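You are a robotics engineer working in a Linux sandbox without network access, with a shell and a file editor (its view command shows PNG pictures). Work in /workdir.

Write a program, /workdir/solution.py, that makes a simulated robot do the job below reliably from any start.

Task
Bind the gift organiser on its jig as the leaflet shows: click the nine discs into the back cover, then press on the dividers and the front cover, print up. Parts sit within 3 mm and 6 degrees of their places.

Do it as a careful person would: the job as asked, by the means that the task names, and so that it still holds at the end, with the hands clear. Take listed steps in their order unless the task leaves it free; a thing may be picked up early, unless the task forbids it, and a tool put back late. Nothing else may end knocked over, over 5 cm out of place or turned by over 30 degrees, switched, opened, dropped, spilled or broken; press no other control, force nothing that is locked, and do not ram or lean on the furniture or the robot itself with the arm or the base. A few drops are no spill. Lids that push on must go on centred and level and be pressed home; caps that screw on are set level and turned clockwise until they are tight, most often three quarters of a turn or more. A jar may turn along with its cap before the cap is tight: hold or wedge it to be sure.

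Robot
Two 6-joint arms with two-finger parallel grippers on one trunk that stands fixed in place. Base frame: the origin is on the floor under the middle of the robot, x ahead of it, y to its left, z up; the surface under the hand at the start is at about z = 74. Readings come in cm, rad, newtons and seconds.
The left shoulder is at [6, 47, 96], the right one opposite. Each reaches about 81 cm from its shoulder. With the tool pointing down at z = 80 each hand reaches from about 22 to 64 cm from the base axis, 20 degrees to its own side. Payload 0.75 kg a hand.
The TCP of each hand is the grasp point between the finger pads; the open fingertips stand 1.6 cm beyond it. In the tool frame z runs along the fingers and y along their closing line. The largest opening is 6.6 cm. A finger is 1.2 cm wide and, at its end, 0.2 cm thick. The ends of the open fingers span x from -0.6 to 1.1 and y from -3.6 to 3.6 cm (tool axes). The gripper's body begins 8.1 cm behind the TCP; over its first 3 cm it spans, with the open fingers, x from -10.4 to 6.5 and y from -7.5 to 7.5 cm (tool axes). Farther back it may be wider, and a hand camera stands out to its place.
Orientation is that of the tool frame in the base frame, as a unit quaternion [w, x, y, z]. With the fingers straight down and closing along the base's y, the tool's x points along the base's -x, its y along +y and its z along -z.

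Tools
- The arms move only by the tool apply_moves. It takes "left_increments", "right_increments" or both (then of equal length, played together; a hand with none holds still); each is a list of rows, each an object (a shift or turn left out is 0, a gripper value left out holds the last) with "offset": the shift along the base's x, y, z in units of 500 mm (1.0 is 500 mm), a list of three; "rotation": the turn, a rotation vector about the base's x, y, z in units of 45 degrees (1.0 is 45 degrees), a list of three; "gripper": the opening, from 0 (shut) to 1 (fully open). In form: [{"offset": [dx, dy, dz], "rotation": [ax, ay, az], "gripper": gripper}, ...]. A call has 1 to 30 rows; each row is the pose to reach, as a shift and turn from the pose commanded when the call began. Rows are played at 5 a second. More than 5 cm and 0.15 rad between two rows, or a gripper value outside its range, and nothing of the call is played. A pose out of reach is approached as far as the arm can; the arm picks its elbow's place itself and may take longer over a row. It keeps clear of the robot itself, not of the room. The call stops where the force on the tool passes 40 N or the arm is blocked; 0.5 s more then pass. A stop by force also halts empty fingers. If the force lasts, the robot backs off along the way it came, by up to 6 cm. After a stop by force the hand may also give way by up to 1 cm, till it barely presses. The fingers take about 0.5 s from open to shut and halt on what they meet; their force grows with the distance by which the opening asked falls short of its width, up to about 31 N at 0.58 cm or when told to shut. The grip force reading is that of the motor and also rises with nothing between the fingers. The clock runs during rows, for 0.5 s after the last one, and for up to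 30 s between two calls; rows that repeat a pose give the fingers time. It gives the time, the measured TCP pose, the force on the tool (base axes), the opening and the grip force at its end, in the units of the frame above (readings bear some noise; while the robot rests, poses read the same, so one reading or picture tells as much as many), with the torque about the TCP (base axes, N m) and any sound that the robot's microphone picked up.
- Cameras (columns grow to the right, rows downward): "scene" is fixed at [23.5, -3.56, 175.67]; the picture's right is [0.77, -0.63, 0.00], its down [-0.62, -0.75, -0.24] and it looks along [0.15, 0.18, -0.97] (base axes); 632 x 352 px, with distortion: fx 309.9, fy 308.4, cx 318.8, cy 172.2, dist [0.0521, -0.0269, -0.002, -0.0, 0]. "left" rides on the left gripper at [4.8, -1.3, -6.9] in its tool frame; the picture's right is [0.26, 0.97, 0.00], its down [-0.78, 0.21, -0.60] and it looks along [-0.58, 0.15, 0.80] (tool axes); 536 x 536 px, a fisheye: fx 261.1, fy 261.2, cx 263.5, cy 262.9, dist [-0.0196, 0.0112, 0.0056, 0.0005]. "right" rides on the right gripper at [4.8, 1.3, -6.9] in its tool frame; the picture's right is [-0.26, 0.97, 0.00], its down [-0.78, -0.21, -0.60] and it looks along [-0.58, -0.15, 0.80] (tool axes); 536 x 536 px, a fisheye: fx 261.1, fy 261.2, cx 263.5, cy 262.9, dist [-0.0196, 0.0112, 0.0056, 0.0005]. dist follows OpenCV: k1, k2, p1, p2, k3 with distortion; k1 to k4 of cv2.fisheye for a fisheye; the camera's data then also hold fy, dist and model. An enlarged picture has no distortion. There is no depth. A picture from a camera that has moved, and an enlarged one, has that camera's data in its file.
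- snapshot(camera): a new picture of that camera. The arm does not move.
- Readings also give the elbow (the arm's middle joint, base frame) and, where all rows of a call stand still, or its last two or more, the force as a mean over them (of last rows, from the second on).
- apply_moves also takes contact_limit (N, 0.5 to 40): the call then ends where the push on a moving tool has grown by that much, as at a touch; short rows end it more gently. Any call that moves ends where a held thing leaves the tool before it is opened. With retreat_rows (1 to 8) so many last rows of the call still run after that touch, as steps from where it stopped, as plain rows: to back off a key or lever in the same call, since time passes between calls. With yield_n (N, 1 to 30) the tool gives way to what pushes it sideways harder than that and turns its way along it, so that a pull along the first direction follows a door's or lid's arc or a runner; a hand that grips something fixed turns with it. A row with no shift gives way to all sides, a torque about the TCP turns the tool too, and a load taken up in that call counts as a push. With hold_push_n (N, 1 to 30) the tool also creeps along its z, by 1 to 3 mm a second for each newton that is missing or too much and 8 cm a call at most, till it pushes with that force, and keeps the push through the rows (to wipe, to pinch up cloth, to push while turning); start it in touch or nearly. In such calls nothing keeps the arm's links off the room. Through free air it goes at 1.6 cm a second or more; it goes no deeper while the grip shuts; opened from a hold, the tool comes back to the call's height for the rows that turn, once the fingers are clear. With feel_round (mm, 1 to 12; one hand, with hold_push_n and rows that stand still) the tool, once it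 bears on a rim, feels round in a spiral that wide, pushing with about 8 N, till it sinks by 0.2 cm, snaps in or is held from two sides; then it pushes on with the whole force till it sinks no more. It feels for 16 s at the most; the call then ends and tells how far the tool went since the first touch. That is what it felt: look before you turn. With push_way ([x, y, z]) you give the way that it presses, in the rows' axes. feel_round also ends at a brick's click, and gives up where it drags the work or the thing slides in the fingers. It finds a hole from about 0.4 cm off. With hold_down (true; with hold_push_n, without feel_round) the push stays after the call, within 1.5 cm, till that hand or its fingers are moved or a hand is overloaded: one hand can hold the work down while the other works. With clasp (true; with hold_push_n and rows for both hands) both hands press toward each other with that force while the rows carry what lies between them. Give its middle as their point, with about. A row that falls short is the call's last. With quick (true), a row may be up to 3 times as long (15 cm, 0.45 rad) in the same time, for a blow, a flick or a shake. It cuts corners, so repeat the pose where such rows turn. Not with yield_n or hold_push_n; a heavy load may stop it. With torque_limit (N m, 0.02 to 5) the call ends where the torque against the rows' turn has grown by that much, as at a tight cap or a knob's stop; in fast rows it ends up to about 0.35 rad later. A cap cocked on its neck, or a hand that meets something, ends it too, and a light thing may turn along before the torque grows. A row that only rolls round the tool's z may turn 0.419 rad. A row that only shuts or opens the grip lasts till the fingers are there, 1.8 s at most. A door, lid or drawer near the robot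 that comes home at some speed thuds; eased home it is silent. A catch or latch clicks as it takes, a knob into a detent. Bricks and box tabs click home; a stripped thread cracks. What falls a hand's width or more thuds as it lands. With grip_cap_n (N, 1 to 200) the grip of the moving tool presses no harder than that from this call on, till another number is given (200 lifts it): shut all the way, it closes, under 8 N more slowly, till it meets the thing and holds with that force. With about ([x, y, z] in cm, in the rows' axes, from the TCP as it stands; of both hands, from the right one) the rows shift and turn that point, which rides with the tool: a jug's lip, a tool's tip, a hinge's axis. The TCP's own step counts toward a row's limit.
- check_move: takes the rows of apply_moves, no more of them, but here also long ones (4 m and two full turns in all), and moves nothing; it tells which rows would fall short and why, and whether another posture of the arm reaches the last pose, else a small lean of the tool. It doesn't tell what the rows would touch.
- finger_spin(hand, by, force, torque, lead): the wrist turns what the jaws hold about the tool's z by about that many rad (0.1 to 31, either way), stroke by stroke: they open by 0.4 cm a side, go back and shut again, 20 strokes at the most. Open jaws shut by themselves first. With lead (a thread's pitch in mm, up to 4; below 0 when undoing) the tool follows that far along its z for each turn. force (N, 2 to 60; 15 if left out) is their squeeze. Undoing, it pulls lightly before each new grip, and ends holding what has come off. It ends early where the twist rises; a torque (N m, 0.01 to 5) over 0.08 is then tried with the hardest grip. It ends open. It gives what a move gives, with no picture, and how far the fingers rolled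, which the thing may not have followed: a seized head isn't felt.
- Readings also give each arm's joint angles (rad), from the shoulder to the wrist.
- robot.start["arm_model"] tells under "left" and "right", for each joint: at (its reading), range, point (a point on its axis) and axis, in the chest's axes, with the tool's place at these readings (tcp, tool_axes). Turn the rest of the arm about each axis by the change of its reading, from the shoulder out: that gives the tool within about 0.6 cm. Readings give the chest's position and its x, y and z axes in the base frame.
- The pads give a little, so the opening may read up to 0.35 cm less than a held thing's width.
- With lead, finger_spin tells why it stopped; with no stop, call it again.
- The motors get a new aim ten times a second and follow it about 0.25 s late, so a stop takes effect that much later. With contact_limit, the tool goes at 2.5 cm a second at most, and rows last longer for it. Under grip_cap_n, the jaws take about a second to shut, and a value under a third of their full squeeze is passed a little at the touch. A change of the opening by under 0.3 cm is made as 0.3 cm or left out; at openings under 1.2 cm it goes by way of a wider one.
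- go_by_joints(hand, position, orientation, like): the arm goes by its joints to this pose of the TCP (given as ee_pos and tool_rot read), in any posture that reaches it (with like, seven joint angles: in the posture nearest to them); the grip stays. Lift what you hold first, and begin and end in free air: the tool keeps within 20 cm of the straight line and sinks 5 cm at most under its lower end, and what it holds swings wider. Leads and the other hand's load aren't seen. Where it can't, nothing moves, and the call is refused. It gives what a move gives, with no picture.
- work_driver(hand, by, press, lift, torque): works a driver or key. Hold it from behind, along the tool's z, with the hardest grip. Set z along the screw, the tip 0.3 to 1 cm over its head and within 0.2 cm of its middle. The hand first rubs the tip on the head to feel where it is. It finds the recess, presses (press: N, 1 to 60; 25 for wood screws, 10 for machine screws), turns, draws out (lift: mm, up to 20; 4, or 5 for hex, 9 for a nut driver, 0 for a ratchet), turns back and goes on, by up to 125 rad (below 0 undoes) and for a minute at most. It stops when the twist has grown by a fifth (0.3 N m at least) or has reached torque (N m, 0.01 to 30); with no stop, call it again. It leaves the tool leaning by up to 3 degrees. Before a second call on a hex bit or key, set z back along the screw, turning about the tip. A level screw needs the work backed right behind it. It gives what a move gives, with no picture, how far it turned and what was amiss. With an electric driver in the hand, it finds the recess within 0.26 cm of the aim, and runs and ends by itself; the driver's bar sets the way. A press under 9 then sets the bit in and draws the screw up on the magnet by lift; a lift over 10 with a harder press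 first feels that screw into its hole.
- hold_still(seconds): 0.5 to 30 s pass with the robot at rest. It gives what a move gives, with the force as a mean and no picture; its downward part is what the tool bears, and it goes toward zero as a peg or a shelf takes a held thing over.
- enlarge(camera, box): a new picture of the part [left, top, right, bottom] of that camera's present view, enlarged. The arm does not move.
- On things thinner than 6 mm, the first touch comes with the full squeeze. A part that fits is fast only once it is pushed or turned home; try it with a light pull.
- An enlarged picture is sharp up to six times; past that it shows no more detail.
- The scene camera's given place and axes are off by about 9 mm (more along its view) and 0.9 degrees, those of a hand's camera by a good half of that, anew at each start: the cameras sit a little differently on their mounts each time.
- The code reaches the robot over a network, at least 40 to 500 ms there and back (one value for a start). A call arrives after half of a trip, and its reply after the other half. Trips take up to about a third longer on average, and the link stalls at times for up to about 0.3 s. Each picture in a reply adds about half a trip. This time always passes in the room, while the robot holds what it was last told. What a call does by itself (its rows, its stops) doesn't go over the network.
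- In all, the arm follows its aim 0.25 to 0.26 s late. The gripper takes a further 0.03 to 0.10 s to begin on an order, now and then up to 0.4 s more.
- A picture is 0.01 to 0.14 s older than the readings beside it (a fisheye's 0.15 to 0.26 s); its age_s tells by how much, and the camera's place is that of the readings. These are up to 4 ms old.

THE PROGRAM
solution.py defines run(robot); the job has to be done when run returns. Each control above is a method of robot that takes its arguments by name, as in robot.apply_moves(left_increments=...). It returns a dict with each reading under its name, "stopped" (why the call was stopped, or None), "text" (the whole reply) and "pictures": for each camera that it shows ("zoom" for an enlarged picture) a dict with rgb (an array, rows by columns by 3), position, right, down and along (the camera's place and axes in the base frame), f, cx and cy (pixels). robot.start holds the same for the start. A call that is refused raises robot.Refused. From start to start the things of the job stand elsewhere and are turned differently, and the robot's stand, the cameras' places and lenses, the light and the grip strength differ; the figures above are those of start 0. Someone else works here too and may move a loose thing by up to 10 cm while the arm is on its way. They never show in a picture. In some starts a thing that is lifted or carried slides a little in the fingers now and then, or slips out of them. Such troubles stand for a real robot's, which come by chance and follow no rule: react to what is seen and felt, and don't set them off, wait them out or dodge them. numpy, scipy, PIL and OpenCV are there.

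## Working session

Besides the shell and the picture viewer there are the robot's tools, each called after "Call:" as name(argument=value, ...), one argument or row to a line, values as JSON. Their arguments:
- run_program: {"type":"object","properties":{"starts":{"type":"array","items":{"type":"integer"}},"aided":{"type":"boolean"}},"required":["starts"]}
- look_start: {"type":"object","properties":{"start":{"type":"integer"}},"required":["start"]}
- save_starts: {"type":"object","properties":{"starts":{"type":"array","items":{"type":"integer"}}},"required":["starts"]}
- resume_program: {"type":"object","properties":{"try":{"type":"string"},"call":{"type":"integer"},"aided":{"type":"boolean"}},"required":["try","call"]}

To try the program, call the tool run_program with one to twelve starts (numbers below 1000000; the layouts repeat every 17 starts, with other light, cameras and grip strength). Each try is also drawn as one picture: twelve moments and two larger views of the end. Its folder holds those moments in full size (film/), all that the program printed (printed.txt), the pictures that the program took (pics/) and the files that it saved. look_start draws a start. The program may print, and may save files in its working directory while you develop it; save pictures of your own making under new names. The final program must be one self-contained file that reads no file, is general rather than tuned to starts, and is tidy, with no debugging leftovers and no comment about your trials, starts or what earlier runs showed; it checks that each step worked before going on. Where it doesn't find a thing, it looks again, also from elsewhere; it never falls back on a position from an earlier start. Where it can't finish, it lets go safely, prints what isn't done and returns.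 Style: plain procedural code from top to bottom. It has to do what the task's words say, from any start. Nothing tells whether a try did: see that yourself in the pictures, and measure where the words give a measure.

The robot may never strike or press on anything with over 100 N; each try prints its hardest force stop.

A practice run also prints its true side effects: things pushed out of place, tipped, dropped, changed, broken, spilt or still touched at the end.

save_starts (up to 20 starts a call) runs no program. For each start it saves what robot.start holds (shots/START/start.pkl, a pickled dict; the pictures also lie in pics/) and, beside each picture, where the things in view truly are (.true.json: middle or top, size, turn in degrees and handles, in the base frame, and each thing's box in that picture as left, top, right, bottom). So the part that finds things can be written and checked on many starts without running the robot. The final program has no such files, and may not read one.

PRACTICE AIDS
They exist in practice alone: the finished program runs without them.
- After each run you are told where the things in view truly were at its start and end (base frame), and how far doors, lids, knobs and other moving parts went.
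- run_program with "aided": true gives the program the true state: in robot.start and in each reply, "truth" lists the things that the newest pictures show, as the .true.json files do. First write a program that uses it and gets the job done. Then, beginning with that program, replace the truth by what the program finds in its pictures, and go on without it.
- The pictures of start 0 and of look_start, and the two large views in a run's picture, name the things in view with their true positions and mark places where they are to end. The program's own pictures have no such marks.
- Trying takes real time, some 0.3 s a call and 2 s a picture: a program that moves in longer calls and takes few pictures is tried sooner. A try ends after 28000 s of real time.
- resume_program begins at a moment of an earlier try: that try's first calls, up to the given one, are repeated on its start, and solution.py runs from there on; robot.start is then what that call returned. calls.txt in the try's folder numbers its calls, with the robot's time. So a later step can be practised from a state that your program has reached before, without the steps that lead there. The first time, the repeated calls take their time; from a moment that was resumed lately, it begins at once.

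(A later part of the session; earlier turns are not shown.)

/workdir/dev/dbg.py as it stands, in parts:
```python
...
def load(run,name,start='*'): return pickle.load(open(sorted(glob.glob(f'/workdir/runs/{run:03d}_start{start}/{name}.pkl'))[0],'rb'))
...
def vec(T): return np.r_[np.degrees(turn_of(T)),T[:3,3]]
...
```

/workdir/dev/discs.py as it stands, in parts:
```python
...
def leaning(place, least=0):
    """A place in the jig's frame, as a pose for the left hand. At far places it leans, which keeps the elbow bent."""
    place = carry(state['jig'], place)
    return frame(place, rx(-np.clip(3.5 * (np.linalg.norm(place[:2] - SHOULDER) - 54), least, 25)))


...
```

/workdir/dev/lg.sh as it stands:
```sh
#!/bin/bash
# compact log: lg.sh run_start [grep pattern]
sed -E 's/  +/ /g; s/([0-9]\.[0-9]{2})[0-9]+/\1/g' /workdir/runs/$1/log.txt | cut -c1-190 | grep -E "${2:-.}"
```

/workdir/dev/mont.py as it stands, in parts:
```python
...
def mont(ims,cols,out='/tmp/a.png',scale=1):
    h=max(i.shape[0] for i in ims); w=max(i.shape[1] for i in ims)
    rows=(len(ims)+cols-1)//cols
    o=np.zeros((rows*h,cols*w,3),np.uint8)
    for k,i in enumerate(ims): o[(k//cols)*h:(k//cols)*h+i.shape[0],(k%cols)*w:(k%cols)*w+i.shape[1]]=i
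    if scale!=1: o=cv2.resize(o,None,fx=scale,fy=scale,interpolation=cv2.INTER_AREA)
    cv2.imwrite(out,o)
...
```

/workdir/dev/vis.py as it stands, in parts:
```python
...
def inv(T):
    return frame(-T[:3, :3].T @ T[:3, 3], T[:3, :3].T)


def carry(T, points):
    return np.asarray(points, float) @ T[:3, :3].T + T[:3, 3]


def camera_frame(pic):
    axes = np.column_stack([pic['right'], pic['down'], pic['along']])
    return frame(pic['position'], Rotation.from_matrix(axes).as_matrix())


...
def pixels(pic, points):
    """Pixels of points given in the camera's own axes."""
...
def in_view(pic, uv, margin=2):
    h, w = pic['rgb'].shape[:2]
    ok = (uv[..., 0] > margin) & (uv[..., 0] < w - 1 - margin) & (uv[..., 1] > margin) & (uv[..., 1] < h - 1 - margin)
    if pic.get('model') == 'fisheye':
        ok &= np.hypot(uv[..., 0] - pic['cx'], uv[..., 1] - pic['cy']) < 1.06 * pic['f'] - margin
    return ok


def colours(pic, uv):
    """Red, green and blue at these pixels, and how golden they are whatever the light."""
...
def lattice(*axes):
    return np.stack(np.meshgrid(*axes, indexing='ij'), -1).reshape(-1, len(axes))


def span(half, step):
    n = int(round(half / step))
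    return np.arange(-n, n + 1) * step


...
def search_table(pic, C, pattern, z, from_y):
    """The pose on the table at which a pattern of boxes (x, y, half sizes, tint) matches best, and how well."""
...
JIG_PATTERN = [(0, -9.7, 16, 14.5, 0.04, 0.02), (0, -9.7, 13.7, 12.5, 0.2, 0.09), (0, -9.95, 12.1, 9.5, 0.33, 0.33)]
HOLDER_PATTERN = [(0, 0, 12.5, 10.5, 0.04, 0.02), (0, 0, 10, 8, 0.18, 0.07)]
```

Call:
run_program(
  starts=[0,1,2,20,4,5,6,7,9,10,11,12],
  aided=true,
)

```text
start 0: the program ran to its end; ended at 814 s after 572 calls; force stops 0; side effects: none; picture: runs/028_start0/film.png
truly, at the start (base frame, cm): gold binding disc middle [38.1, 44.1, 76.3], turned -86.0 degrees; gold binding disc middle [38.5, 38.9, 76.3], turned -86.0 degrees; gold binding disc middle [38.8, 33.7, 76.3], turned -86.0 degrees; gold binding disc middle [45.1, 44.6, 76.3], turned -86.0 degrees; gold binding disc middle [45.4, 39.4, 76.3], turned -86.0 degrees; gold binding disc middle [45.8, 34.2, 76.3], turned -86.0 degrees; gold binding disc middle [52.1, 45.1, 76.3], turned -86.0 degrees; gold binding disc middle [52.4, 39.9, 76.3], turned -86.0 degrees; gold binding disc middle [52.8, 34.7, 76.3], turned -86.0 degrees; green budget divider middle [43.6, -14.5, 84.7], turned 97.0 degrees; yellow gifts divider middle [42.5, -5.6, 84.7], turned 97.0 degrees; pink cards divider middle [44.0, -17.5, 84.7], turned 97.0 degrees; purple party divider middle [42.9, -8.6, 84.7], turned 97.0 degrees; blue menu divider middle [43.3, -11.5, 84.7], turned 97.0 degrees; floral front cover middle [44.4, -20.6, 84.7], turned -83.0 degrees; disc holder middle [45.4, 39.4, 74.8], turned -86.0 degrees
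truly, at the end (base frame, cm): gold binding disc middle [49.5, 23.0, 77.2], turned -90.0 degrees; gold binding disc middle [41.9, 23.0, 77.2], turned -90.0 degrees; gold binding disc middle [34.3, 23.0, 77.2], turned -90.0 degrees; gold binding disc middle [52.1, 23.0, 77.2], turned -90.0 degrees; gold binding disc middle [44.4, 23.0, 77.2], turned -90.0 degrees; gold binding disc middle [36.8, 23.0, 77.2], turned -90.0 degrees; gold binding disc middle [54.6, 23.0, 77.2], turned -90.0 degrees; gold binding disc middle [47.0, 23.0, 77.2], turned -89.0 degrees; gold binding disc middle [39.4, 23.0, 77.2], turned -90.0 degrees; green budget divider middle [44.4, 13.0, 76.8], turned -90.0 degrees; yellow gifts divider middle [44.4, 13.0, 77.0], turned -90.0 degrees; pink cards divider middle [44.4, 13.0, 77.2], turned -90.0 degrees; purple party divider middle [44.5, 13.0, 77.4], turned -89.0 degrees; blue menu divider middle [44.6, 13.0, 77.5], turned -89.0 degrees; floral front cover middle [44.4, 13.0, 77.7], turned -90.0 degrees; red check back cover middle [44.4, 13.0, 76.7], turned -90.0 degrees
Done: nine discs, five dividers and the front cover clicked home.

start 1: the program ran to its end; ended at 717 s after 536 calls; force stops 0; side effects: none; picture: runs/028_start1/film.png
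truly, at the start (base frame, cm): gold binding disc middle [38.1, 42.9, 76.3], turned -88.0 degrees; gold binding disc middle [38.3, 37.7, 76.3], turned -88.0 degrees; gold binding disc middle [38.5, 32.5, 76.3], turned -88.0 degrees; gold binding disc middle [45.1, 43.1, 76.3], turned -88.0 degrees; gold binding disc middle [45.3, 37.9, 76.3], turned -88.0 degrees; gold binding disc middle [45.5, 32.7, 76.3], turned -88.0 degrees; gold binding disc middle [52.1, 43.4, 76.3], turned -88.0 degrees; gold binding disc middle [52.3, 38.2, 76.3], turned -88.0 degrees; gold binding disc middle [52.5, 33.0, 76.3], turned -88.0 degrees; green budget divider middle [42.8, -15.2, 84.7], turned 83.0 degrees; yellow gifts divider middle [43.9, -6.2, 84.7], turned 83.0 degrees; pink cards divider middle [42.4, -18.1, 84.7], turned 83.0 degrees; purple party divider middle [43.5, -9.2, 84.7], turned 83.0 degrees; blue menu divider middle [43.1, -12.2, 84.7], turned 83.0 degrees; floral front cover middle [42.0, -21.2, 84.7], turned -97.0 degrees; sheet sorter middle [42.9, -13.8, 77.1], turned -97.0 degrees
truly, at the end (base frame, cm): gold binding disc middle [49.5, 22.9, 77.2], turned -90.0 degrees; gold binding disc middle [41.8, 22.9, 77.2], turned -90.0 degrees; gold binding disc middle [34.2, 22.9, 77.2], turned -89.0 degrees; gold binding disc middle [52.0, 22.9, 77.2], turned -90.0 degrees; gold binding disc middle [44.4, 22.9, 77.2], turned -90.0 degrees; gold binding disc middle [36.8, 22.9, 77.2], turned -90.0 degrees; gold binding disc middle [54.5, 22.9, 77.2], turned -90.0 degrees; gold binding disc middle [46.9, 22.9, 77.2], turned -90.0 degrees; gold binding disc middle [39.3, 22.9, 77.2], turned -89.0 degrees; green budget divider middle [44.4, 12.9, 76.8],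 turned -90.0 degrees; yellow gifts divider middle [44.4, 12.9, 77.0], turned -90.0 degrees; pink cards divider middle [44.4, 12.9, 77.2], turned -90.0 degrees; purple party divider middle [44.4, 12.9, 77.4], turned -90.0 degrees; blue menu divider middle [44.4, 12.9, 77.5], turned -90.0 degrees; floral front cover middle [44.4, 12.9, 77.7], turned -90.0 degrees; red check back cover middle [44.4, 12.9, 76.7], turned -90.0 degrees
Done: nine discs, five dividers and the front cover clicked home.

start 2: the program ran to its end; ended at 957 s after 553 calls; force stops 0; side effects: none; picture: runs/028_start2/film.png
truly, at the start (base frame, cm): gold binding disc middle [33.1, 38.0, 76.3], turned -98.0 degrees; gold binding disc middle [32.4, 32.9, 76.3], turned -98.0 degrees; gold binding disc middle [31.7, 27.7, 76.3], turned -98.0 degrees; gold binding disc middle [40.0, 37.1, 76.3], turned -98.0 degrees; gold binding disc middle [39.3, 32.0, 76.3], turned -98.0 degrees; gold binding disc middle [38.7, 26.8, 76.3], turned -98.0 degrees; gold binding disc middle [47.0, 36.2, 76.3], turned -98.0 degrees; gold binding disc middle [46.3, 31.0, 76.3], turned -98.0 degrees; gold binding disc middle [45.6, 25.9, 76.3], turned -98.0 degrees; green budget divider middle [39.1, -19.7, 84.7], turned 81.0 degrees; yellow gifts divider middle [40.5, -10.8, 84.7], turned 81.0 degrees; pink cards divider middle [38.7, -22.7, 84.7], turned 81.0 degrees; purple party divider middle [40.0, -13.8, 84.7], turned 81.0 degrees; blue menu divider middle [39.6, -16.8, 84.7], turned 81.0 degrees; floral front cover middle [38.2, -25.7, 84.7], turned -99.0 degrees; red check back cover middle [39.4, 7.8, 76.7], turned -90.0 degrees
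truly, at the end (base frame, cm): gold binding disc middle [44.5, 18.0, 77.5], turned -91.0 degrees; gold binding disc middle [36.8, 18.0, 77.4], turned -89.0 degrees; gold binding disc middle [29.2, 17.9, 77.2], turned -90.0 degrees; gold binding disc middle [47.0, 18.1, 77.5], turned -90.0 degrees; gold binding disc middle [39.4, 18.0, 77.4], turned -90.0 degrees; gold binding disc middle [31.8, 17.9, 77.3], turned -89.0 degrees; gold binding disc middle [49.5, 18.1, 77.6], turned -90.0 degrees; gold binding disc middle [41.9, 18.0, 77.5], turned -90.0 degrees; gold binding disc middle [34.3, 17.9, 77.3], turned -89.0 degrees; green budget divider middle [39.5, 8.0, 77.0], turned -89.0 degrees; yellow gifts divider middle [39.4, 8.0, 77.2], turned -90.0 degrees; pink cards divider middle [39.4, 8.0, 77.4], turned -90.0 degrees; purple party divider middle [39.4, 8.0, 77.6], turned -90.0 degrees; blue menu divider middle [39.4, 8.0, 77.7], turned -90.0 degrees; floral front cover middle [39.4, 8.0, 77.9], turned -90.0 degrees; red check back cover middle [39.5, 8.0, 76.9], turned -90.0 degrees
Done: nine discs, five dividers and the front cover clicked home.

start 20: the program ran to its end; ended at 999 s after 652 calls; force stops 0; side effects: none; picture: runs/028_start20/film.png
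truly, at the start (base frame, cm): gold binding disc middle [43.4, 39.5, 76.3], turned -87.0 degrees; gold binding disc middle [43.7, 34.3, 76.3], turned -87.0 degrees; gold binding disc middle [44.0, 29.1, 76.3], turned -87.0 degrees; gold binding disc middle [50.4, 39.9, 76.3], turned -87.0 degrees; gold binding disc middle [50.7, 34.7, 76.3], turned -87.0 degrees; gold binding disc middle [51.0, 29.5, 76.3], turned -87.0 degrees; gold binding disc middle [57.3, 40.3, 76.3], turned -87.0 degrees; gold binding disc middle [57.6, 35.1, 76.3], turned -87.0 degrees; gold binding disc middle [57.9, 29.9, 76.3], turned -87.0 degrees; green budget divider middle [50.4, -20.8, 84.7], turned 81.0 degrees; yellow gifts divider middle [51.8, -11.9, 84.7], turned 81.0 degrees; pink cards divider middle [49.9, -23.8, 84.7], turned 81.0 degrees; purple party divider middle [51.3, -14.9, 84.7], turned 81.0 degrees; blue menu divider middle [50.9, -17.9, 84.7], turned 81.0 degrees; floral front cover middle [49.5, -26.8, 84.7], turned -99.0 degrees; disc holder middle [50.7, 34.7, 74.8], turned -87.0 degrees
truly, at the end (base frame, cm): gold binding disc middle [54.5, 17.9, 77.2], turned -89.0 degrees; gold binding disc middle [46.9, 17.9, 77.2], turned -90.0 degrees; gold binding disc middle [39.2, 17.8, 77.2], turned -90.0 degrees; gold binding disc middle [57.0, 17.9, 77.2], turned -89.0 degrees; gold binding disc middle [49.4, 17.9, 77.2], turned -90.0 degrees; gold binding disc middle [41.8, 17.8, 77.2], turned -90.0 degrees; gold binding disc middle [59.6, 17.9, 77.2], turned -90.0 degrees; gold binding disc middle [51.9, 17.9, 77.2], turned -90.0 degrees; gold binding disc middle [44.3, 17.8, 77.2], turned -90.0 degrees; green budget divider middle [49.4, 7.9, 76.8],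 turned -90.0 degrees; yellow gifts divider middle [49.4, 7.9, 77.0], turned -90.0 degrees; pink cards divider middle [49.4, 7.9, 77.2], turned -90.0 degrees; purple party divider middle [49.4, 7.9, 77.4], turned -90.0 degrees; blue menu divider middle [49.4, 6.7, 78.0], turned -90.0 degrees; floral front cover middle [49.6, -26.7, 84.7], turned -99.0 degrees; red check back cover middle [49.4, 7.9, 76.7], turned -90.0 degrees
Not done: these sheets are not bound: blue, floral

start 4: the program ran to its end; ended at 27 s after 23 calls; force stops 0; side effects: none; picture: runs/028_start4/film.png
truly, at the start (base frame, cm): gold binding disc middle [40.8, 45.4, 76.3], turned -103.0 degrees; gold binding disc middle [39.6, 40.3, 76.3], turned -103.0 degrees; gold binding disc middle [38.4, 35.2, 76.3], turned -103.0 degrees; gold binding disc middle [47.6, 43.7, 76.3], turned -103.0 degrees; gold binding disc middle [46.4, 38.7, 76.3], turned -103.0 degrees; gold binding disc middle [45.2, 33.6, 76.3], turned -103.0 degrees; gold binding disc middle [54.4, 42.1, 76.3], turned -103.0 degrees; gold binding disc middle [53.2, 37.1, 76.3], turned -103.0 degrees; gold binding disc middle [52.0, 32.0, 76.3], turned -103.0 degrees; green budget divider middle [43.4, -15.7, 84.7], turned 104.0 degrees; yellow gifts divider middle [41.2, -6.9, 84.7], turned 104.0 degrees; pink cards divider middle [44.2, -18.6, 84.7], turned 104.0 degrees; purple party divider middle [41.9, -9.8, 84.7], turned 104.0 degrees; blue menu divider middle [42.7, -12.7, 84.7], turned 104.0 degrees; floral front cover middle [44.9, -21.5, 84.7], turned -76.0 degrees; sheet sorter middle [43.1, -14.3, 77.1], turned -76.0 degrees
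truly, at the end (base frame, cm): gold binding disc middle [40.8, 45.4, 76.3], turned -103.0 degrees; gold binding disc middle [39.6, 40.3, 76.3], turned -103.0 degrees; gold binding disc middle [38.4, 35.2, 76.3], turned -103.0 degrees; gold binding disc middle [47.6, 43.7, 76.3], turned -103.0 degrees; gold binding disc middle [46.4, 38.7, 76.3], turned -103.0 degrees; gold binding disc middle [45.2, 33.6, 76.3], turned -103.0 degrees; gold binding disc middle [54.4, 42.1, 76.3], turned -103.0 degrees; gold binding disc middle [53.2, 37.1, 76.3], turned -103.0 degrees; gold binding disc middle [52.0, 32.0, 76.3], turned -103.0 degrees; green budget divider middle [43.4, -15.7, 84.7], turned 104.0 degrees; yellow gifts divider middle [41.2, -6.9, 84.7], turned 104.0 degrees; pink cards divider middle [44.2, -18.6, 84.7], turned 104.0 degrees; purple party divider middle [41.9, -9.8, 84.7], turned 104.0 degrees; blue menu divider middle [42.7, -12.7, 84.7], turned 104.0 degrees; floral front cover middle [44.9, -21.5, 84.7], turned -76.0 degrees; red check back cover middle [44.4, 12.8, 76.7], turned -90.0 degrees
Not done: the disc holder was not found; nothing is bound

start 5: the program ran to its end; ended at 833 s after 575 calls; force stops 0; side effects: none; picture: runs/028_start5/film.png
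truly, at the start (base frame, cm): gold binding disc middle [34.5, 39.6, 76.3], turned -101.0 degrees; gold binding disc middle [33.5, 34.5, 76.3], turned -101.0 degrees; gold binding disc middle [32.4, 29.5, 76.3], turned -101.0 degrees; gold binding disc middle [41.4, 38.3, 76.3], turned -101.0 degrees; gold binding disc middle [40.3, 33.2, 76.3], turned -101.0 degrees; gold binding disc middle [39.3, 28.1, 76.3], turned -101.0 degrees; gold binding disc middle [48.2, 36.9, 76.3], turned -101.0 degrees; gold binding disc middle [47.2, 31.8, 76.3], turned -101.0 degrees; gold binding disc middle [46.2, 26.7, 76.3], turned -101.0 degrees; green budget divider middle [38.5, -19.9, 84.7], turned 86.0 degrees; yellow gifts divider middle [39.1, -10.9, 84.7], turned 86.0 degrees; pink cards divider middle [38.2, -22.9, 84.7], turned 86.0 degrees; purple party divider middle [38.9, -13.9, 84.7], turned 86.0 degrees; blue menu divider middle [38.7, -16.9, 84.7], turned 86.0 degrees; floral front cover middle [38.0, -25.9, 84.7], turned -94.0 degrees; red check back cover middle [39.4, 7.8, 76.7], turned -90.0 degrees
truly, at the end (base frame, cm): gold binding disc middle [44.5, 17.9, 77.2], turned -91.0 degrees; gold binding disc middle [36.9, 17.9, 77.2], turned -90.0 degrees; gold binding disc middle [29.3, 17.9, 77.2], turned -90.0 degrees; gold binding disc middle [47.0, 17.9, 77.2], turned -91.0 degrees; gold binding disc middle [39.4, 17.9, 77.2], turned -91.0 degrees; gold binding disc middle [31.8, 17.9, 77.2], turned -90.0 degrees; gold binding disc middle [49.6, 17.9, 77.2], turned -91.0 degrees; gold binding disc middle [42.0, 17.9, 77.2], turned -90.0 degrees; gold binding disc middle [34.3, 17.9, 77.2], turned -90.0 degrees; green budget divider middle [39.4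, 7.9, 76.8], turned -90.0 degrees; yellow gifts divider middle [39.4, 7.9, 77.0], turned -90.0 degrees; pink cards divider middle [39.4, 7.9, 77.2], turned -90.0 degrees; purple party divider middle [39.4, 7.9, 77.4], turned -90.0 degrees; blue menu divider middle [39.4, 7.9, 77.5], turned -90.0 degrees; floral front cover middle [39.4, 7.9, 77.7], turned -90.0 degrees; red check back cover middle [39.4, 7.9, 76.7], turned -90.0 degrees
Done: nine discs, five dividers and the front cover clicked home.

start 6: the program ran to its end; ended at 799 s after 575 calls; force stops 0; side effects: none; picture: runs/028_start6/film.png
truly, at the start (base frame, cm): gold binding disc middle [35.2, 37.6, 76.3], turned -87.0 degrees; gold binding disc middle [35.4, 32.4, 76.3], turned -87.0 degrees; gold binding disc middle [35.7, 27.2, 76.3], turned -87.0 degrees; gold binding disc middle [42.2, 38.0, 76.3], turned -87.0 degrees; gold binding disc middle [42.4, 32.8, 76.3], turned -87.0 degrees; gold binding disc middle [42.7, 27.6, 76.3], turned -87.0 degrees; gold binding disc middle [49.2, 38.3, 76.3], turned -87.0 degrees; gold binding disc middle [49.4, 33.1, 76.3], turned -87.0 degrees; gold binding disc middle [49.7, 27.9, 76.3], turned -87.0 degrees; green budget divider middle [38.9, -20.4, 84.7], turned 97.0 degrees; yellow gifts divider middle [37.8, -11.5, 84.7], turned 97.0 degrees; pink cards divider middle [39.3, -23.4, 84.7], turned 97.0 degrees; purple party divider middle [38.2, -14.5, 84.7], turned 97.0 degrees; blue menu divider middle [38.5, -17.5, 84.7], turned 97.0 degrees; floral front cover middle [39.7, -26.5, 84.7], turned -83.0 degrees; red check back cover middle [39.4, 7.8, 76.7], turned -90.0 degrees
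truly, at the end (base frame, cm): gold binding disc middle [44.5, 17.8, 77.2], turned -89.0 degrees; gold binding disc middle [36.9, 17.8, 77.2], turned -90.0 degrees; gold binding disc middle [29.3, 17.8, 77.2], turned -90.0 degrees; gold binding disc middle [47.1, 17.8, 77.2], turned -91.0 degrees; gold binding disc middle [39.4, 17.8, 77.2], turned -90.0 degrees; gold binding disc middle [31.8, 17.8, 77.2], turned -90.0 degrees; gold binding disc middle [49.6, 17.8, 77.2], turned -90.0 degrees; gold binding disc middle [42.0, 17.8, 77.2], turned -90.0 degrees; gold binding disc middle [34.4, 17.8, 77.2], turned -90.0 degrees; green budget divider middle [39.4, 7.8, 76.8], turned -90.0 degrees; yellow gifts divider middle [39.5, 7.8, 77.0], turned -90.0 degrees; pink cards divider middle [39.4, 7.8, 77.2], turned -90.0 degrees; purple party divider middle [39.5, 7.8, 77.4], turned -90.0 degrees; blue menu divider middle [39.5, 7.8, 77.5], turned -89.0 degrees; floral front cover middle [39.5, 7.8, 77.7], turned -90.0 degrees; red check back cover middle [39.4, 7.8, 76.7], turned -90.0 degrees
Done: nine discs, five dividers and the front cover clicked home.

start 7: the program ran to its end; ended at 766 s after 555 calls; force stops 0; side effects: none; picture: runs/028_start7/film.png
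truly, at the start (base frame, cm): gold binding disc middle [39.3, 38.7, 76.3], turned -81.0 degrees; gold binding disc middle [40.2, 33.6, 76.3], turned -81.0 degrees; gold binding disc middle [41.0, 28.4, 76.3], turned -81.0 degrees; gold binding disc middle [46.2, 39.8, 76.3], turned -81.0 degrees; gold binding disc middle [47.1, 34.7, 76.3], turned -81.0 degrees; gold binding disc middle [47.9, 29.5, 76.3], turned -81.0 degrees; gold binding disc middle [53.1, 40.9, 76.3], turned -81.0 degrees; gold binding disc middle [54.0, 35.8, 76.3], turned -81.0 degrees; gold binding disc middle [54.8, 30.7, 76.3], turned -81.0 degrees; green budget divider middle [42.4, -20.4, 84.7], turned 90.0 degrees; yellow gifts divider middle [42.4, -11.4, 84.7], turned 90.0 degrees; pink cards divider middle [42.4, -23.4, 84.7], turned 90.0 degrees; purple party divider middle [42.4, -14.4, 84.7], turned 90.0 degrees; blue menu divider middle [42.4, -17.4, 84.7], turned 90.0 degrees; floral front cover middle [42.4, -26.5, 84.7], turned -90.0 degrees; red check back cover middle [44.4, 7.8, 76.7], turned -90.0 degrees
truly, at the end (base frame, cm): gold binding disc middle [49.5, 17.9, 77.2], turned -91.0 degrees; gold binding disc middle [41.9, 17.9, 77.2], turned -90.0 degrees; gold binding disc middle [34.3, 17.9, 77.2], turned -90.0 degrees; gold binding disc middle [52.1, 17.9, 77.2], turned -90.0 degrees; gold binding disc middle [44.4, 17.9, 77.2], turned -90.0 degrees; gold binding disc middle [36.8, 17.9, 77.2], turned -90.0 degrees; gold binding disc middle [54.6, 17.9, 77.2], turned -89.0 degrees; gold binding disc middle [47.0, 17.9, 77.2], turned -90.0 degrees; gold binding disc middle [39.4, 17.9, 77.2], turned -90.0 degrees; green budget divider middle [44.4, 7.9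, 76.8], turned -90.0 degrees; yellow gifts divider middle [44.4, 7.9, 77.0], turned -90.0 degrees; pink cards divider middle [44.4, 7.9, 77.2], turned -90.0 degrees; purple party divider middle [44.4, 7.9, 77.4], turned -90.0 degrees; blue menu divider middle [44.5, 7.9, 77.5], turned -90.0 degrees; floral front cover middle [44.5, 7.9, 77.7], turned -90.0 degrees; red check back cover middle [44.4, 7.9, 76.7], turned -90.0 degrees
Done: nine discs, five dividers and the front cover clicked home.

start 9: the program ran to its end; ended at 630 s after 451 calls; force stops 0; side effects: none; picture: runs/028_start9/film.png
truly, at the start (base frame, cm): gold binding disc middle [30.6, 36.5, 76.3], turned -77.0 degrees; gold binding disc middle [31.7, 31.5, 76.3], turned -77.0 degrees; gold binding disc middle [32.9, 26.4, 76.3], turned -77.0 degrees; gold binding disc middle [37.5, 38.1, 76.3], turned -77.0 degrees; gold binding disc middle [38.6, 33.0, 76.3], turned -77.0 degrees; gold binding disc middle [39.7, 27.9, 76.3], turned -77.0 degrees; gold binding disc middle [44.3, 39.6, 76.3], turned -77.0 degrees; gold binding disc middle [45.4, 34.5, 76.3], turned -77.0 degrees; gold binding disc middle [46.5, 29.4, 76.3], turned -77.0 degrees; green budget divider middle [38.5, -19.8, 84.7], turned 92.0 degrees; yellow gifts divider middle [38.2, -10.8, 84.7], turned 92.0 degrees; pink cards divider middle [38.7, -22.8, 84.7], turned 92.0 degrees; purple party divider middle [38.3, -13.8, 84.7], turned 92.0 degrees; blue menu divider middle [38.4, -16.8, 84.7], turned 92.0 degrees; floral front cover middle [38.8, -25.9, 84.7], turned -88.0 degrees; red check back cover middle [39.4, 7.8, 76.7], turned -90.0 degrees
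truly, at the end (base frame, cm): gold binding disc middle [44.4, 17.9, 77.2], turned -90.0 degrees; gold binding disc middle [36.8, 17.9, 77.2], turned -91.0 degrees; gold binding disc middle [29.2, 17.9, 77.2], turned -90.0 degrees; gold binding disc middle [47.0, 17.9, 77.2], turned -89.0 degrees; gold binding disc middle [39.4, 17.9, 77.2], turned -90.0 degrees; gold binding disc middle [31.7, 17.9, 77.2], turned -90.0 degrees; gold binding disc middle [49.5, 17.9, 77.2], turned -90.0 degrees; gold binding disc middle [41.9, 17.9, 77.2], turned -90.0 degrees; gold binding disc middle [34.3, 17.9, 77.2], turned -90.0 degrees; green budget divider middle [38.0, -15.4, 89.0], turned 93.0 degrees; yellow gifts divider middle [38.4, -7.3, 84.7], turned -100.0 degrees; pink cards divider middle [39.3, -19.3, 84.7], turned -86.0 degrees; purple party divider middle [38.6, -10.3, 84.7], turned -92.0 degrees; blue menu divider middle [38.8, -13.1, 84.7], turned 94.0 degrees; floral front cover middle [39.6, -22.3, 84.7], turned -96.0 degrees; red check back cover middle [39.4, 7.9, 76.7], turned -90.0 degrees
Not done: these sheets are not bound: green, yellow, pink, purple, blue, floral

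start 10: the program ran to its end; ended at 438 s after 293 calls; force stops 0; side effects: none; picture: runs/028_start10/film.png
truly, at the start (base frame, cm): gold binding disc middle [35.5, 45.4, 76.3], turned -95.0 degrees; gold binding disc middle [35.0, 40.2, 76.3], turned -95.0 degrees; gold binding disc middle [34.6, 35.1, 76.3], turned -95.0 degrees; gold binding disc middle [42.5, 44.8, 76.3], turned -95.0 degrees; gold binding disc middle [42.0, 39.6, 76.3], turned -95.0 degrees; gold binding disc middle [41.5, 34.4, 76.3], turned -95.0 degrees; gold binding disc middle [49.4, 44.1, 76.3], turned -95.0 degrees; gold binding disc middle [49.0, 39.0, 76.3], turned -95.0 degrees; gold binding disc middle [48.5, 33.8, 76.3], turned -95.0 degrees; green budget divider middle [39.1, -15.6, 84.7], turned 89.0 degrees; yellow gifts divider middle [39.2, -6.6, 84.7], turned 89.0 degrees; pink cards divider middle [39.1, -18.6, 84.7], turned 89.0 degrees; purple party divider middle [39.2, -9.6, 84.7], turned 89.0 degrees; blue menu divider middle [39.2, -12.6, 84.7], turned 89.0 degrees; floral front cover middle [39.0, -21.7, 84.7], turned -91.0 degrees; disc holder middle [42.0, 39.6, 74.8], turned -95.0 degrees
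truly, at the end (base frame, cm): gold binding disc middle [44.5, 22.8, 77.2], turned -90.0 degrees; gold binding disc middle [36.8, 22.8, 77.2], turned -91.0 degrees; gold binding disc middle [29.2, 22.8, 77.2], turned -89.0 degrees; gold binding disc middle [47.0, 22.8, 77.2], turned -90.0 degrees; gold binding disc middle [39.4, 22.8, 77.2], turned -90.0 degrees; gold binding disc middle [31.8, 22.8, 77.2], turned -90.0 degrees; gold binding disc middle [39.6, 15.3, 78.4], turned -90.0 degrees; gold binding disc middle [41.9, 22.8, 77.2], turned -89.0 degrees; gold binding disc middle [34.3, 22.8, 77.2], turned -90.0 degrees; green budget divider middle [39.1, -15.6, 84.7], turned 89.0 degrees; yellow gifts divider middle [39.2, -6.6, 84.7], turned 89.0 degrees; pink cards divider middle [39.1, -18.6, 84.7], turned 89.0 degrees; purple party divider middle [39.2, -9.6, 84.7], turned 89.0 degrees; blue menu divider middle [39.2, -12.6, 84.7], turned 89.0 degrees; floral front cover middle [39.0, -21.7, 84.7], turned -91.0 degrees; red check back cover middle [39.4, 12.8, 76.7], turned -90.0 degrees
Not done: only 8 of the nine discs clicked in; no sheet is bound

start 11: the program ran to its end; ended at 948 s after 650 calls; force stops 0; side effects: none; picture: runs/028_start11/film.png
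truly, at the start (base frame, cm): gold binding disc middle [32.8, 38.5, 76.3], turned -89.0 degrees; gold binding disc middle [32.9, 33.3, 76.3], turned -89.0 degrees; gold binding disc middle [33.1, 28.1, 76.3], turned -89.0 degrees; gold binding disc middle [39.8, 38.6, 76.3], turned -89.0 degrees; gold binding disc middle [39.9, 33.4, 76.3], turned -89.0 degrees; gold binding disc middle [40.1, 28.2, 76.3], turned -89.0 degrees; gold binding disc middle [46.8, 38.8, 76.3], turned -89.0 degrees; gold binding disc middle [46.9, 33.6, 76.3], turned -89.0 degrees; gold binding disc middle [47.0, 28.4, 76.3], turned -89.0 degrees; green budget divider middle [39.8, -19.4, 84.7], turned 97.0 degrees; yellow gifts divider middle [38.6, -10.5, 84.7], turned 97.0 degrees; pink cards divider middle [40.1, -22.4, 84.7], turned 97.0 degrees; purple party divider middle [39.0, -13.5, 84.7], turned 97.0 degrees; blue menu divider middle [39.4, -16.5, 84.7], turned 97.0 degrees; floral front cover middle [40.5, -25.5, 84.7], turned -83.0 degrees; disc holder middle [39.9, 33.4, 74.8], turned -89.0 degrees
truly, at the end (base frame, cm): gold binding disc middle [44.5, 17.9, 77.2], turned -90.0 degrees; gold binding disc middle [36.8, 17.9, 77.2], turned -89.0 degrees; gold binding disc middle [29.2, 17.9, 77.2], turned -91.0 degrees; gold binding disc middle [47.0, 17.9, 77.2], turned -90.0 degrees; gold binding disc middle [39.4, 17.9, 77.2], turned -89.0 degrees; gold binding disc middle [31.8, 17.9, 77.2], turned -89.0 degrees; gold binding disc middle [49.5, 17.9, 77.2], turned -90.0 degrees; gold binding disc middle [41.9, 17.9, 77.2], turned -90.0 degrees; gold binding disc middle [34.3, 17.9, 77.2], turned -90.0 degrees; green budget divider middle [39.4, 7.9, 76.8],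 turned -90.0 degrees; yellow gifts divider middle [39.4, 7.9, 77.0], turned -90.0 degrees; pink cards divider middle [39.4, 7.9, 77.2], turned -90.0 degrees; purple party divider middle [39.3, 7.9, 77.4], turned -90.0 degrees; blue menu divider middle [39.5, 6.8, 78.0], turned -90.0 degrees; floral front cover middle [40.7, -25.4, 84.7], turned -82.0 degrees; red check back cover middle [39.4, 7.9, 76.7], turned -90.0 degrees
Not done: these sheets are not bound: blue, floral

start 12: the program ran to its end; ended at 1103 s after 626 calls; force stops 0; side effects: none; picture: runs/028_start12/film.png
truly, at the start (base frame, cm): gold binding disc middle [33.4, 39.4, 76.3], turned -100.0 degrees; gold binding disc middle [32.5, 34.3, 76.3], turned -100.0 degrees; gold binding disc middle [31.6, 29.2, 76.3], turned -100.0 degrees; gold binding disc middle [40.3, 38.2, 76.3], turned -100.0 degrees; gold binding disc middle [39.4, 33.0, 76.3], turned -100.0 degrees; gold binding disc middle [38.5, 27.9, 76.3], turned -100.0 degrees; gold binding disc middle [47.2, 36.9, 76.3], turned -100.0 degrees; gold binding disc middle [46.3, 31.8, 76.3], turned -100.0 degrees; gold binding disc middle [45.3, 26.7, 76.3], turned -100.0 degrees; green budget divider middle [39.1, -20.8, 84.7], turned 102.0 degrees; yellow gifts divider middle [37.3, -12.0, 84.7], turned 102.0 degrees; pink cards divider middle [39.7, -23.8, 84.7], turned 102.0 degrees; purple party divider middle [37.9, -15.0, 84.7], turned 102.0 degrees; blue menu divider middle [38.5, -17.9, 84.7], turned 102.0 degrees; floral front cover middle [40.4, -26.8, 84.7], turned -78.0 degrees; red christmas t-shirt middle [62.5, -45.6, 78.2], its own corners (two of the hem, then the upper outer ends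) [[61.8, -38.4, 74.6], [63.6, -45.4, 74.5], [52.4, -49.9, 74.5], [70.5, -40.4, 74.5]], the middle of its top edge [61.0, -51.5, 75.1], 18% lying open
truly, at the end (base frame, cm): gold binding disc middle [44.5, 17.9, 77.2], turned -90.0 degrees; gold binding disc middle [36.9, 17.9, 77.2], turned -90.0 degrees; gold binding disc middle [29.2, 17.9, 77.2], turned -90.0 degrees; gold binding disc middle [47.0, 17.9, 77.2], turned -91.0 degrees; gold binding disc middle [39.4, 17.9, 77.2], turned -90.0 degrees; gold binding disc middle [31.8, 17.9, 77.2], turned -90.0 degrees; gold binding disc middle [49.6, 17.9, 77.2], turned -91.0 degrees; gold binding disc middle [41.9, 17.9, 77.2], turned -90.0 degrees; gold binding disc middle [34.3, 17.9, 77.2], turned -90.0 degrees; green budget divider middle [39.4, 7.9, 76.8], turned -90.0 degrees; yellow gifts divider middle [39.4, 7.9, 77.0], turned -90.0 degrees; pink cards divider middle [39.4, 7.9, 77.2], turned -90.0 degrees; purple party divider middle [39.4, 7.9, 77.4], turned -90.0 degrees; blue menu divider middle [39.5, 7.9, 77.5], turned -89.0 degrees; floral front cover middle [41.3, -27.8, 84.7], turned -76.0 degrees; red check back cover middle [39.4, 7.9, 76.7], turned -90.0 degrees
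Not done: these sheets are not bound: floral
```

```bash
cd /workdir/dev
./lg.sh 028_start4 | cut -c1-150; ls ../runs/028_start4 ../runs/028_start4/pics
```

```text
 1.4 r [0.04 0.07 7.41] 5 g6.6 p [ 35.2 -2.78 105.2 ] F [-4.1, -5.6, -0.5] w 6.6 0.1 
 4.6 r [ -3.29 -35.51 6.34] 13 p [ 32.52 -38.05 111.44] F [11.8, 5.4, 6.1] w 6.6 0.0 
mount right [-0.08 0.01 0.15 -0.04 -0.25 0.76] 1.0
 6.3 r [0. 0. 0.] 2 g0.0 p [ 32.43 -38.08 111.39] F [11.3, 4.5, 7.1] w 0.0 25.4 
 7.8 r [0. 0. 0.] 2 g6.6 p [ 32.43 -38.18 111.37] F [11.3, 3.3, 7.0] w 6.6 0.1 
 11.8 l [ 5.01 -15.04 -1.85] 17 p [ 42.2 19.99 101.49] F [-14.3, 10.7, -6.8] w 6.6 0.1 
mount left [ 0.1 -0.01 -0.13 -0.28 -0.13 0.4 ] 1.0
 14.4 l [ 2.37 0.39 -12.19] 6 p [44.49 20.08 89.98] F [2.7, -2.6, 6.0] w 6.6 0.0 
mount left [ 0.1 -0.01 -0.13 -0.28 -0.13 0.39] 1.0
search [ 0. 0. -4. 44.6 23.2 76.6] 0.57
jig [ 0.04 1.17 -2.47 44.35 23.28 76.57] 0.84 271
 => [44.48 23.27 76.57] skew [-0.04 -1.17 2.47]
jig [ 0.06 0. -0. 44.48 23.27 76.57] 0.86 276
 => [44.48 23.26 76.57] skew [-0.11 -1.17 2.47]
 18.2 l [-2.41 13.82 13.62] 8 p [ 42.33 33.88 102.21] F [7.5, -3.1, -1.1] w 6.6 0.0 
search [ 0. 0. -12. 45.8 40.26 75.6 ] 0.32
 20.4 l [ 7.86 -7.98 -3.52] 6 p [49.92 26.31 99.25] F [-17.4, 8.9, -6.4] w 6.6 0.1 
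search [ 0. 0. -4. 61.4 38.26 75.6 ] 0.37
 22.9 l [-16.15 -0.25 4.11] 7 p [ 34.38 25.74 102.96] F [11.0, -7.9, 4.5] w 6.6 0.1 
search [ 0. 0. 0. 46.6 39.86 75.6 ] 0.46
 24.9 l [ 7.96 -5.93 -1.87] 5 p [ 41.72 20.07 101.52] F [-13.9, 10.1, -7.1] w 6.6 0.1 
search [ 0. 0. 0. 53.4 37.06 75.6 ] 0.33
 26.3 l [0. 0. 0.] 2 p [ 41.74 20.06 101.55] F [-12.5, 9.1, -5.3] w 6.6 0.0 
 27.4 l [0. 0. 0.] 2 g6.6 p [ 41.76 20.05 101.56] F [-11.3, 7.8, -5.7] w 6.6 0.0 
../runs/028_start4:
calls.txt
film
film.png
jig0.pkl
jig1.pkl
log.txt
pics
printed.txt
solution.py

../runs/028_start4/pics:
000_left.json
000_left.png
000_right.json
000_right.png
000_scene.json
000_scene.png
003_right.json
003_right.png
009_left.json
009_left.png
010_left.json
010_left.png
012_left.json
012_left.png
013_left.json
013_left.png
014_left.json
014_left.png
015_left.json
015_left.png
018_left.json
018_left.png
020_left.json
020_left.png
022_left.json
022_left.png
025_left.json
025_left.png
```

```bash
cd /workdir/dev && cat mont.py; cat ../runs/028_start4/pics/018_left.json; python3 - <<'E'
import cv2,numpy as np
d='/workdir/runs/028_start4/pics/'
cv2.imwrite('/tmp/a.png',np.hstack([cv2.imread(d+n) for n in ('018_left.png','022_left.png')]))
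E
```

```text
import sys,cv2,numpy as np,glob
def mont(ims,cols,out='/tmp/a.png',scale=1):
    h=max(i.shape[0] for i in ims); w=max(i.shape[1] for i in ims)
    rows=(len(ims)+cols-1)//cols
    o=np.zeros((rows*h,cols*w,3),np.uint8)
    for k,i in enumerate(ims): o[(k//cols)*h:(k//cols)*h+i.shape[0],(k%cols)*w:(k%cols)*w+i.shape[1]]=i
    if scale!=1: o=cv2.resize(o,None,fx=scale,fy=scale,interpolation=cv2.INTER_AREA)
    cv2.imwrite(out,o)
if __name__=='__main__':
    cols=int(sys.argv[1]); scale=float(sys.argv[2]); ims=[]
    for f in sys.argv[3:]:
        i=cv2.imread(f); cv2.putText(i,f.split('/')[-1][:-4],(4,18),0,0.6,(255,255,0),2); ims.append(i)
    mont(ims,cols,scale=scale)
{"position": [41.49, 38.88, 109.05], "right": [0.9783, 0.2063, -0.0235], "down": [0.1787, -0.7788, 0.6012], "along": [0.1057, -0.5924, -0.7987], "f": 261.1, "cx": 263.5, "cy": 262.9, "fy": 261.2, "dist": [-0.0196, 0.0112, 0.0056, 0.0005], "model": "fisheye", "age_s": 0.154}
```

View /tmp/a.png

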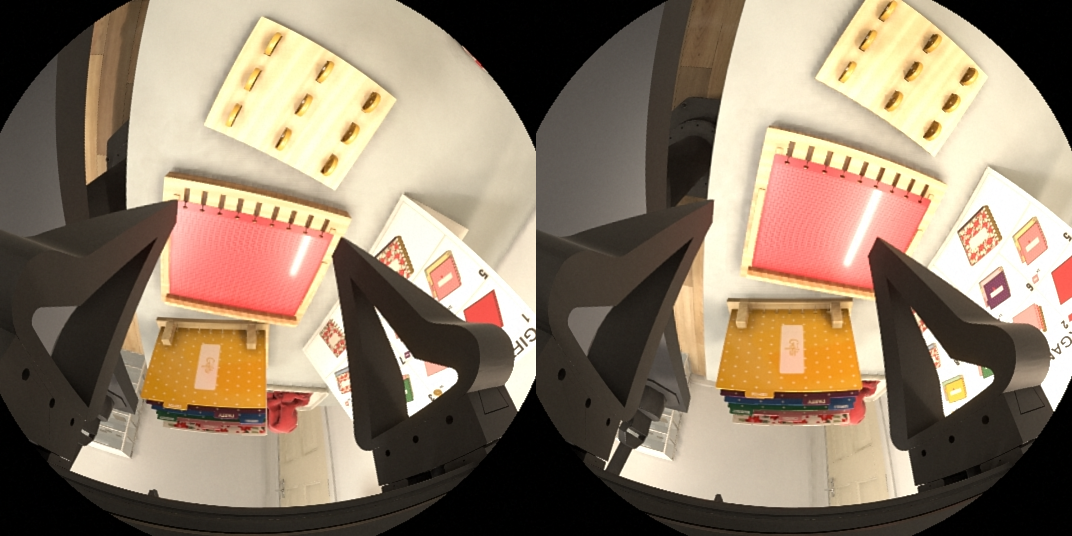

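```bash
cd /workdir/dev && cat >> dbg.py <<'E'
def rpic(d,n):
    p=json.load(open(f'{d}/pics/{n}.json')); p['rgb']=cv2.imread(f'{d}/pics/{n}.png')[...,::-1].copy(); return p
def lefts(d): return [f.split('/')[-1][:-4] for f in sorted(glob.glob(d+'/pics/*_left.png'))][1:]
E
cat > /tmp/s1.py <<'E'
import sys; sys.path.insert(0,'/workdir/dev')
from dbg import *
import vis
def table_map(pic, C, xs, ys, z):
    cells = lattice(xs, ys, [z]).reshape(len(xs), len(ys), 3)
    uv = pixels(pic, carry(C, cells))
    r, g, b, _ = np.moveaxis(colours(pic, uv), -1, 0)
    tint = np.dstack([r - b, r - g]) / (r + g + b + 30)[..., None]
    seen = in_view(pic, uv) & (r + g + b > 170)
    if seen.any():
        tint -= np.percentile(tint[seen], 30, axis=0)
    return (np.clip((tint - (0.02, 0.07)) / (0.05, 0.08), 0, 1) * seen[..., None]).astype(np.float32)
JP = [(0, -9.7, 16, 14.5, 0, 0), (0, -9.7, 13.7, 12.5, 1, 0), (0, -9.95, 12.1, 9.5, 1, 1)]
HP = [(0, 0, 12.5, 10.5, 0, 0), (0, 0, 10, 8, 1, 0)]
old=vis.table_map
ims=[]
for d in sorted(glob.glob('/workdir/runs/02[78]_start*')):
    L=lefts(d); out=[]
    for n,pat,z in ((L[1],0,76.6),(L[3],0,76.6),(L[6],1,75.6)):
        pic=rpic(d,n); C=inv(camera_frame(pic))
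        fy=0 if not pat else J[1,3]+9
        vis.table_map=old; T0,m0=vis.search_table(pic,C,[JIG_PATTERN,HOLDER_PATTERN][pat],z,fy)
        vis.table_map=table_map; T1,m1=vis.search_table(pic,C,[JP,HP][pat],z,fy)
        if not pat: J=T1
        out.append('%.2f>%.2f %s'%(m0,m1,np.round(vec(T1)[2:5]-vec(T0)[2:5],1)))
    t=table_map(pic,C,np.arange(15,75,.4),np.arange(-5,60,.4),z); ims.append((np.dstack([0*t[...,0],t])*255).astype(np.uint8))
    print(d[-11:],*out)
mont(ims,7)
E
python3 /tmp/s1.py
```

```text
/027_start3 0.77>0.73 [0.  0.  1.2] 0.61>0.61 [0. 0. 0.] 0.69>0.89 [4. 0. 0.]
/027_start8 0.63>0.67 [ 0.  -1.2  0.4] 0.65>0.65 [0. 0. 0.] 0.75>0.93 [0. 0. 0.]
/028_start0 0.80>0.82 [0. 0. 0.] 0.67>0.65 [ 0.   0.  -0.4] 0.83>0.95 [4. 0. 0.]
/028_start1 0.74>0.79 [0. 0. 0.] 0.62>0.64 [ 0.  -0.4  0.4] 0.61>0.81 [ 4.   0.  -0.4]
028_start10 0.64>0.68 [-4.   0.   0.8] 0.64>0.64 [ 0.  -0.4  0.4] 0.74>0.93 [0. 0. 0.]
028_start11 0.74>0.77 [0.  0.  0.4] 0.70>0.68 [0. 0. 0.] 0.77>0.93 [0. 0. 0.]
028_start12 0.67>0.70 [-8.   0.8  0.8] 0.65>0.67 [0. 0. 0.] 0.62>0.78 [-4.  0.  0.]
/028_start2 0.60>0.59 [0.  0.  0.4] 0.62>0.62 [ 0.  -0.4  0. ] 0.40>0.53 [ 0.  -0.4  0. ]
028_start20 0.74>0.66 [ 0.  -0.4 -0.4] 0.54>0.54 [-4.   0.4  2. ] 0.70>0.84 [0. 0. 0.]
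/028_start4 0.57>0.59 [0.  0.  0.4] 0.60>0.62 [0.  0.  0.4] 0.32>0.43 [0. 0. 0.]
/028_start5 0.67>0.64 [-4.   0.   1.2] 0.66>0.65 [0. 0. 0.] 0.78>0.94 [0. 0. 0.]
/028_start6 0.65>0.66 [0. 0. 0.] 0.66>0.65 [ 8.  -0.8 -0.4] 0.69>0.89 [0. 0. 0.]
/028_start7 0.69>0.71 [0.  0.  0.4] 0.60>0.61 [0.  0.  0.4] 0.40>0.50 [ 8.   0.  -0.4]
/028_start9 0.64>0.66 [ 0.  -0.4  0.4] 0.60>0.61 [ 4.  -0.8 -0.4] 0.64>0.79 [0. 0. 0.]
```

View /tmp/a.png

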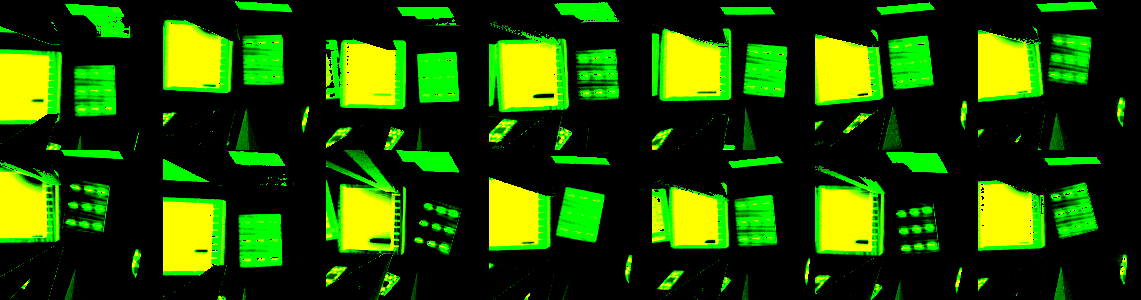

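```bash
cd /workdir/dev && cat > /tmp/s2.py <<'E'
exec(open('/tmp/s1.py').read().split("old=vis")[0])
vis.table_map=table_map
for d in sorted(glob.glob('/workdir/runs/02[78]_start*')):
    L=lefts(d); pic=rpic(d,L[6]); C=inv(camera_frame(pic))
    T,m=vis.search_table(pic,C,HP,75.6,27)
    med=lambda pts: np.median(colours(pic,pixels(pic,carry(C@T,pts)))[:,:3],0)
    wood=med(lattice([-3.5,3.5],span(6,.5),[0])); tab=med(lattice([-12,12],span(6,.5),[0]))
    print(d[-11:],wood,tab,[round(float((c[1]-c[2])/c.sum()),3) for c in (wood,tab)],[round(float((c[0]-c[2])/c.sum()),3) for c in (wood,tab)])
E
python3 /tmp/s2.py
```

```text
/027_start3 [240.604 203.187 147.735] [193.578 169.703 144.825] [0.094, 0.049] [0.157, 0.096]
/027_start8 [250.435 219.919 164.816] [196.719 183.766 163.   ] [0.087, 0.038] [0.135, 0.062]
/028_start0 [218.727 194.404 146.516] [154.399 154.93  142.422] [0.086, 0.028] [0.129, 0.027]
/028_start1 [254.736 236.719 169.242] [206.634 189.609 163.844] [0.102, 0.046] [0.129, 0.076]
028_start10 [254.773 225.941 168.875] [193.194 181.666 164.937] [0.088, 0.031] [0.132, 0.052]
028_start11 [254.377 216.928 153.988] [194.512 177.93  155.664] [0.101, 0.042] [0.161, 0.074]
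028_start12 [240.245 218.613 172.236] [198.975 182.393 164.9  ] [0.073, 0.032] [0.108, 0.062]
/028_start2 [254.672 248.645 181.105] [228.673 204.927 172.75 ] [0.099, 0.053] [0.107, 0.092]
028_start20 [246.026 206.09  148.488] [184.206 164.456 143.9  ] [0.096, 0.042] [0.162, 0.082]
/028_start4 [254.871 254.871 206.228] [232.761 219.863 192.131] [0.068, 0.043] [0.068, 0.063]
/028_start5 [245.882 203.167 148.955] [186.349 165.834 146.41 ] [0.091, 0.039] [0.162, 0.08]
/028_start6 [252.795 218.833 160.906] [201.243 181.264 158.102] [0.092, 0.043] [0.145, 0.08]
/028_start7 [254.793 251.289 197.072] [226.446 210.695 183.661] [0.077, 0.044] [0.082, 0.069]
/028_start9 [202.645 186.62  143.479] [164.751 154.84  137.679] [0.081, 0.038] [0.111, 0.059]
```

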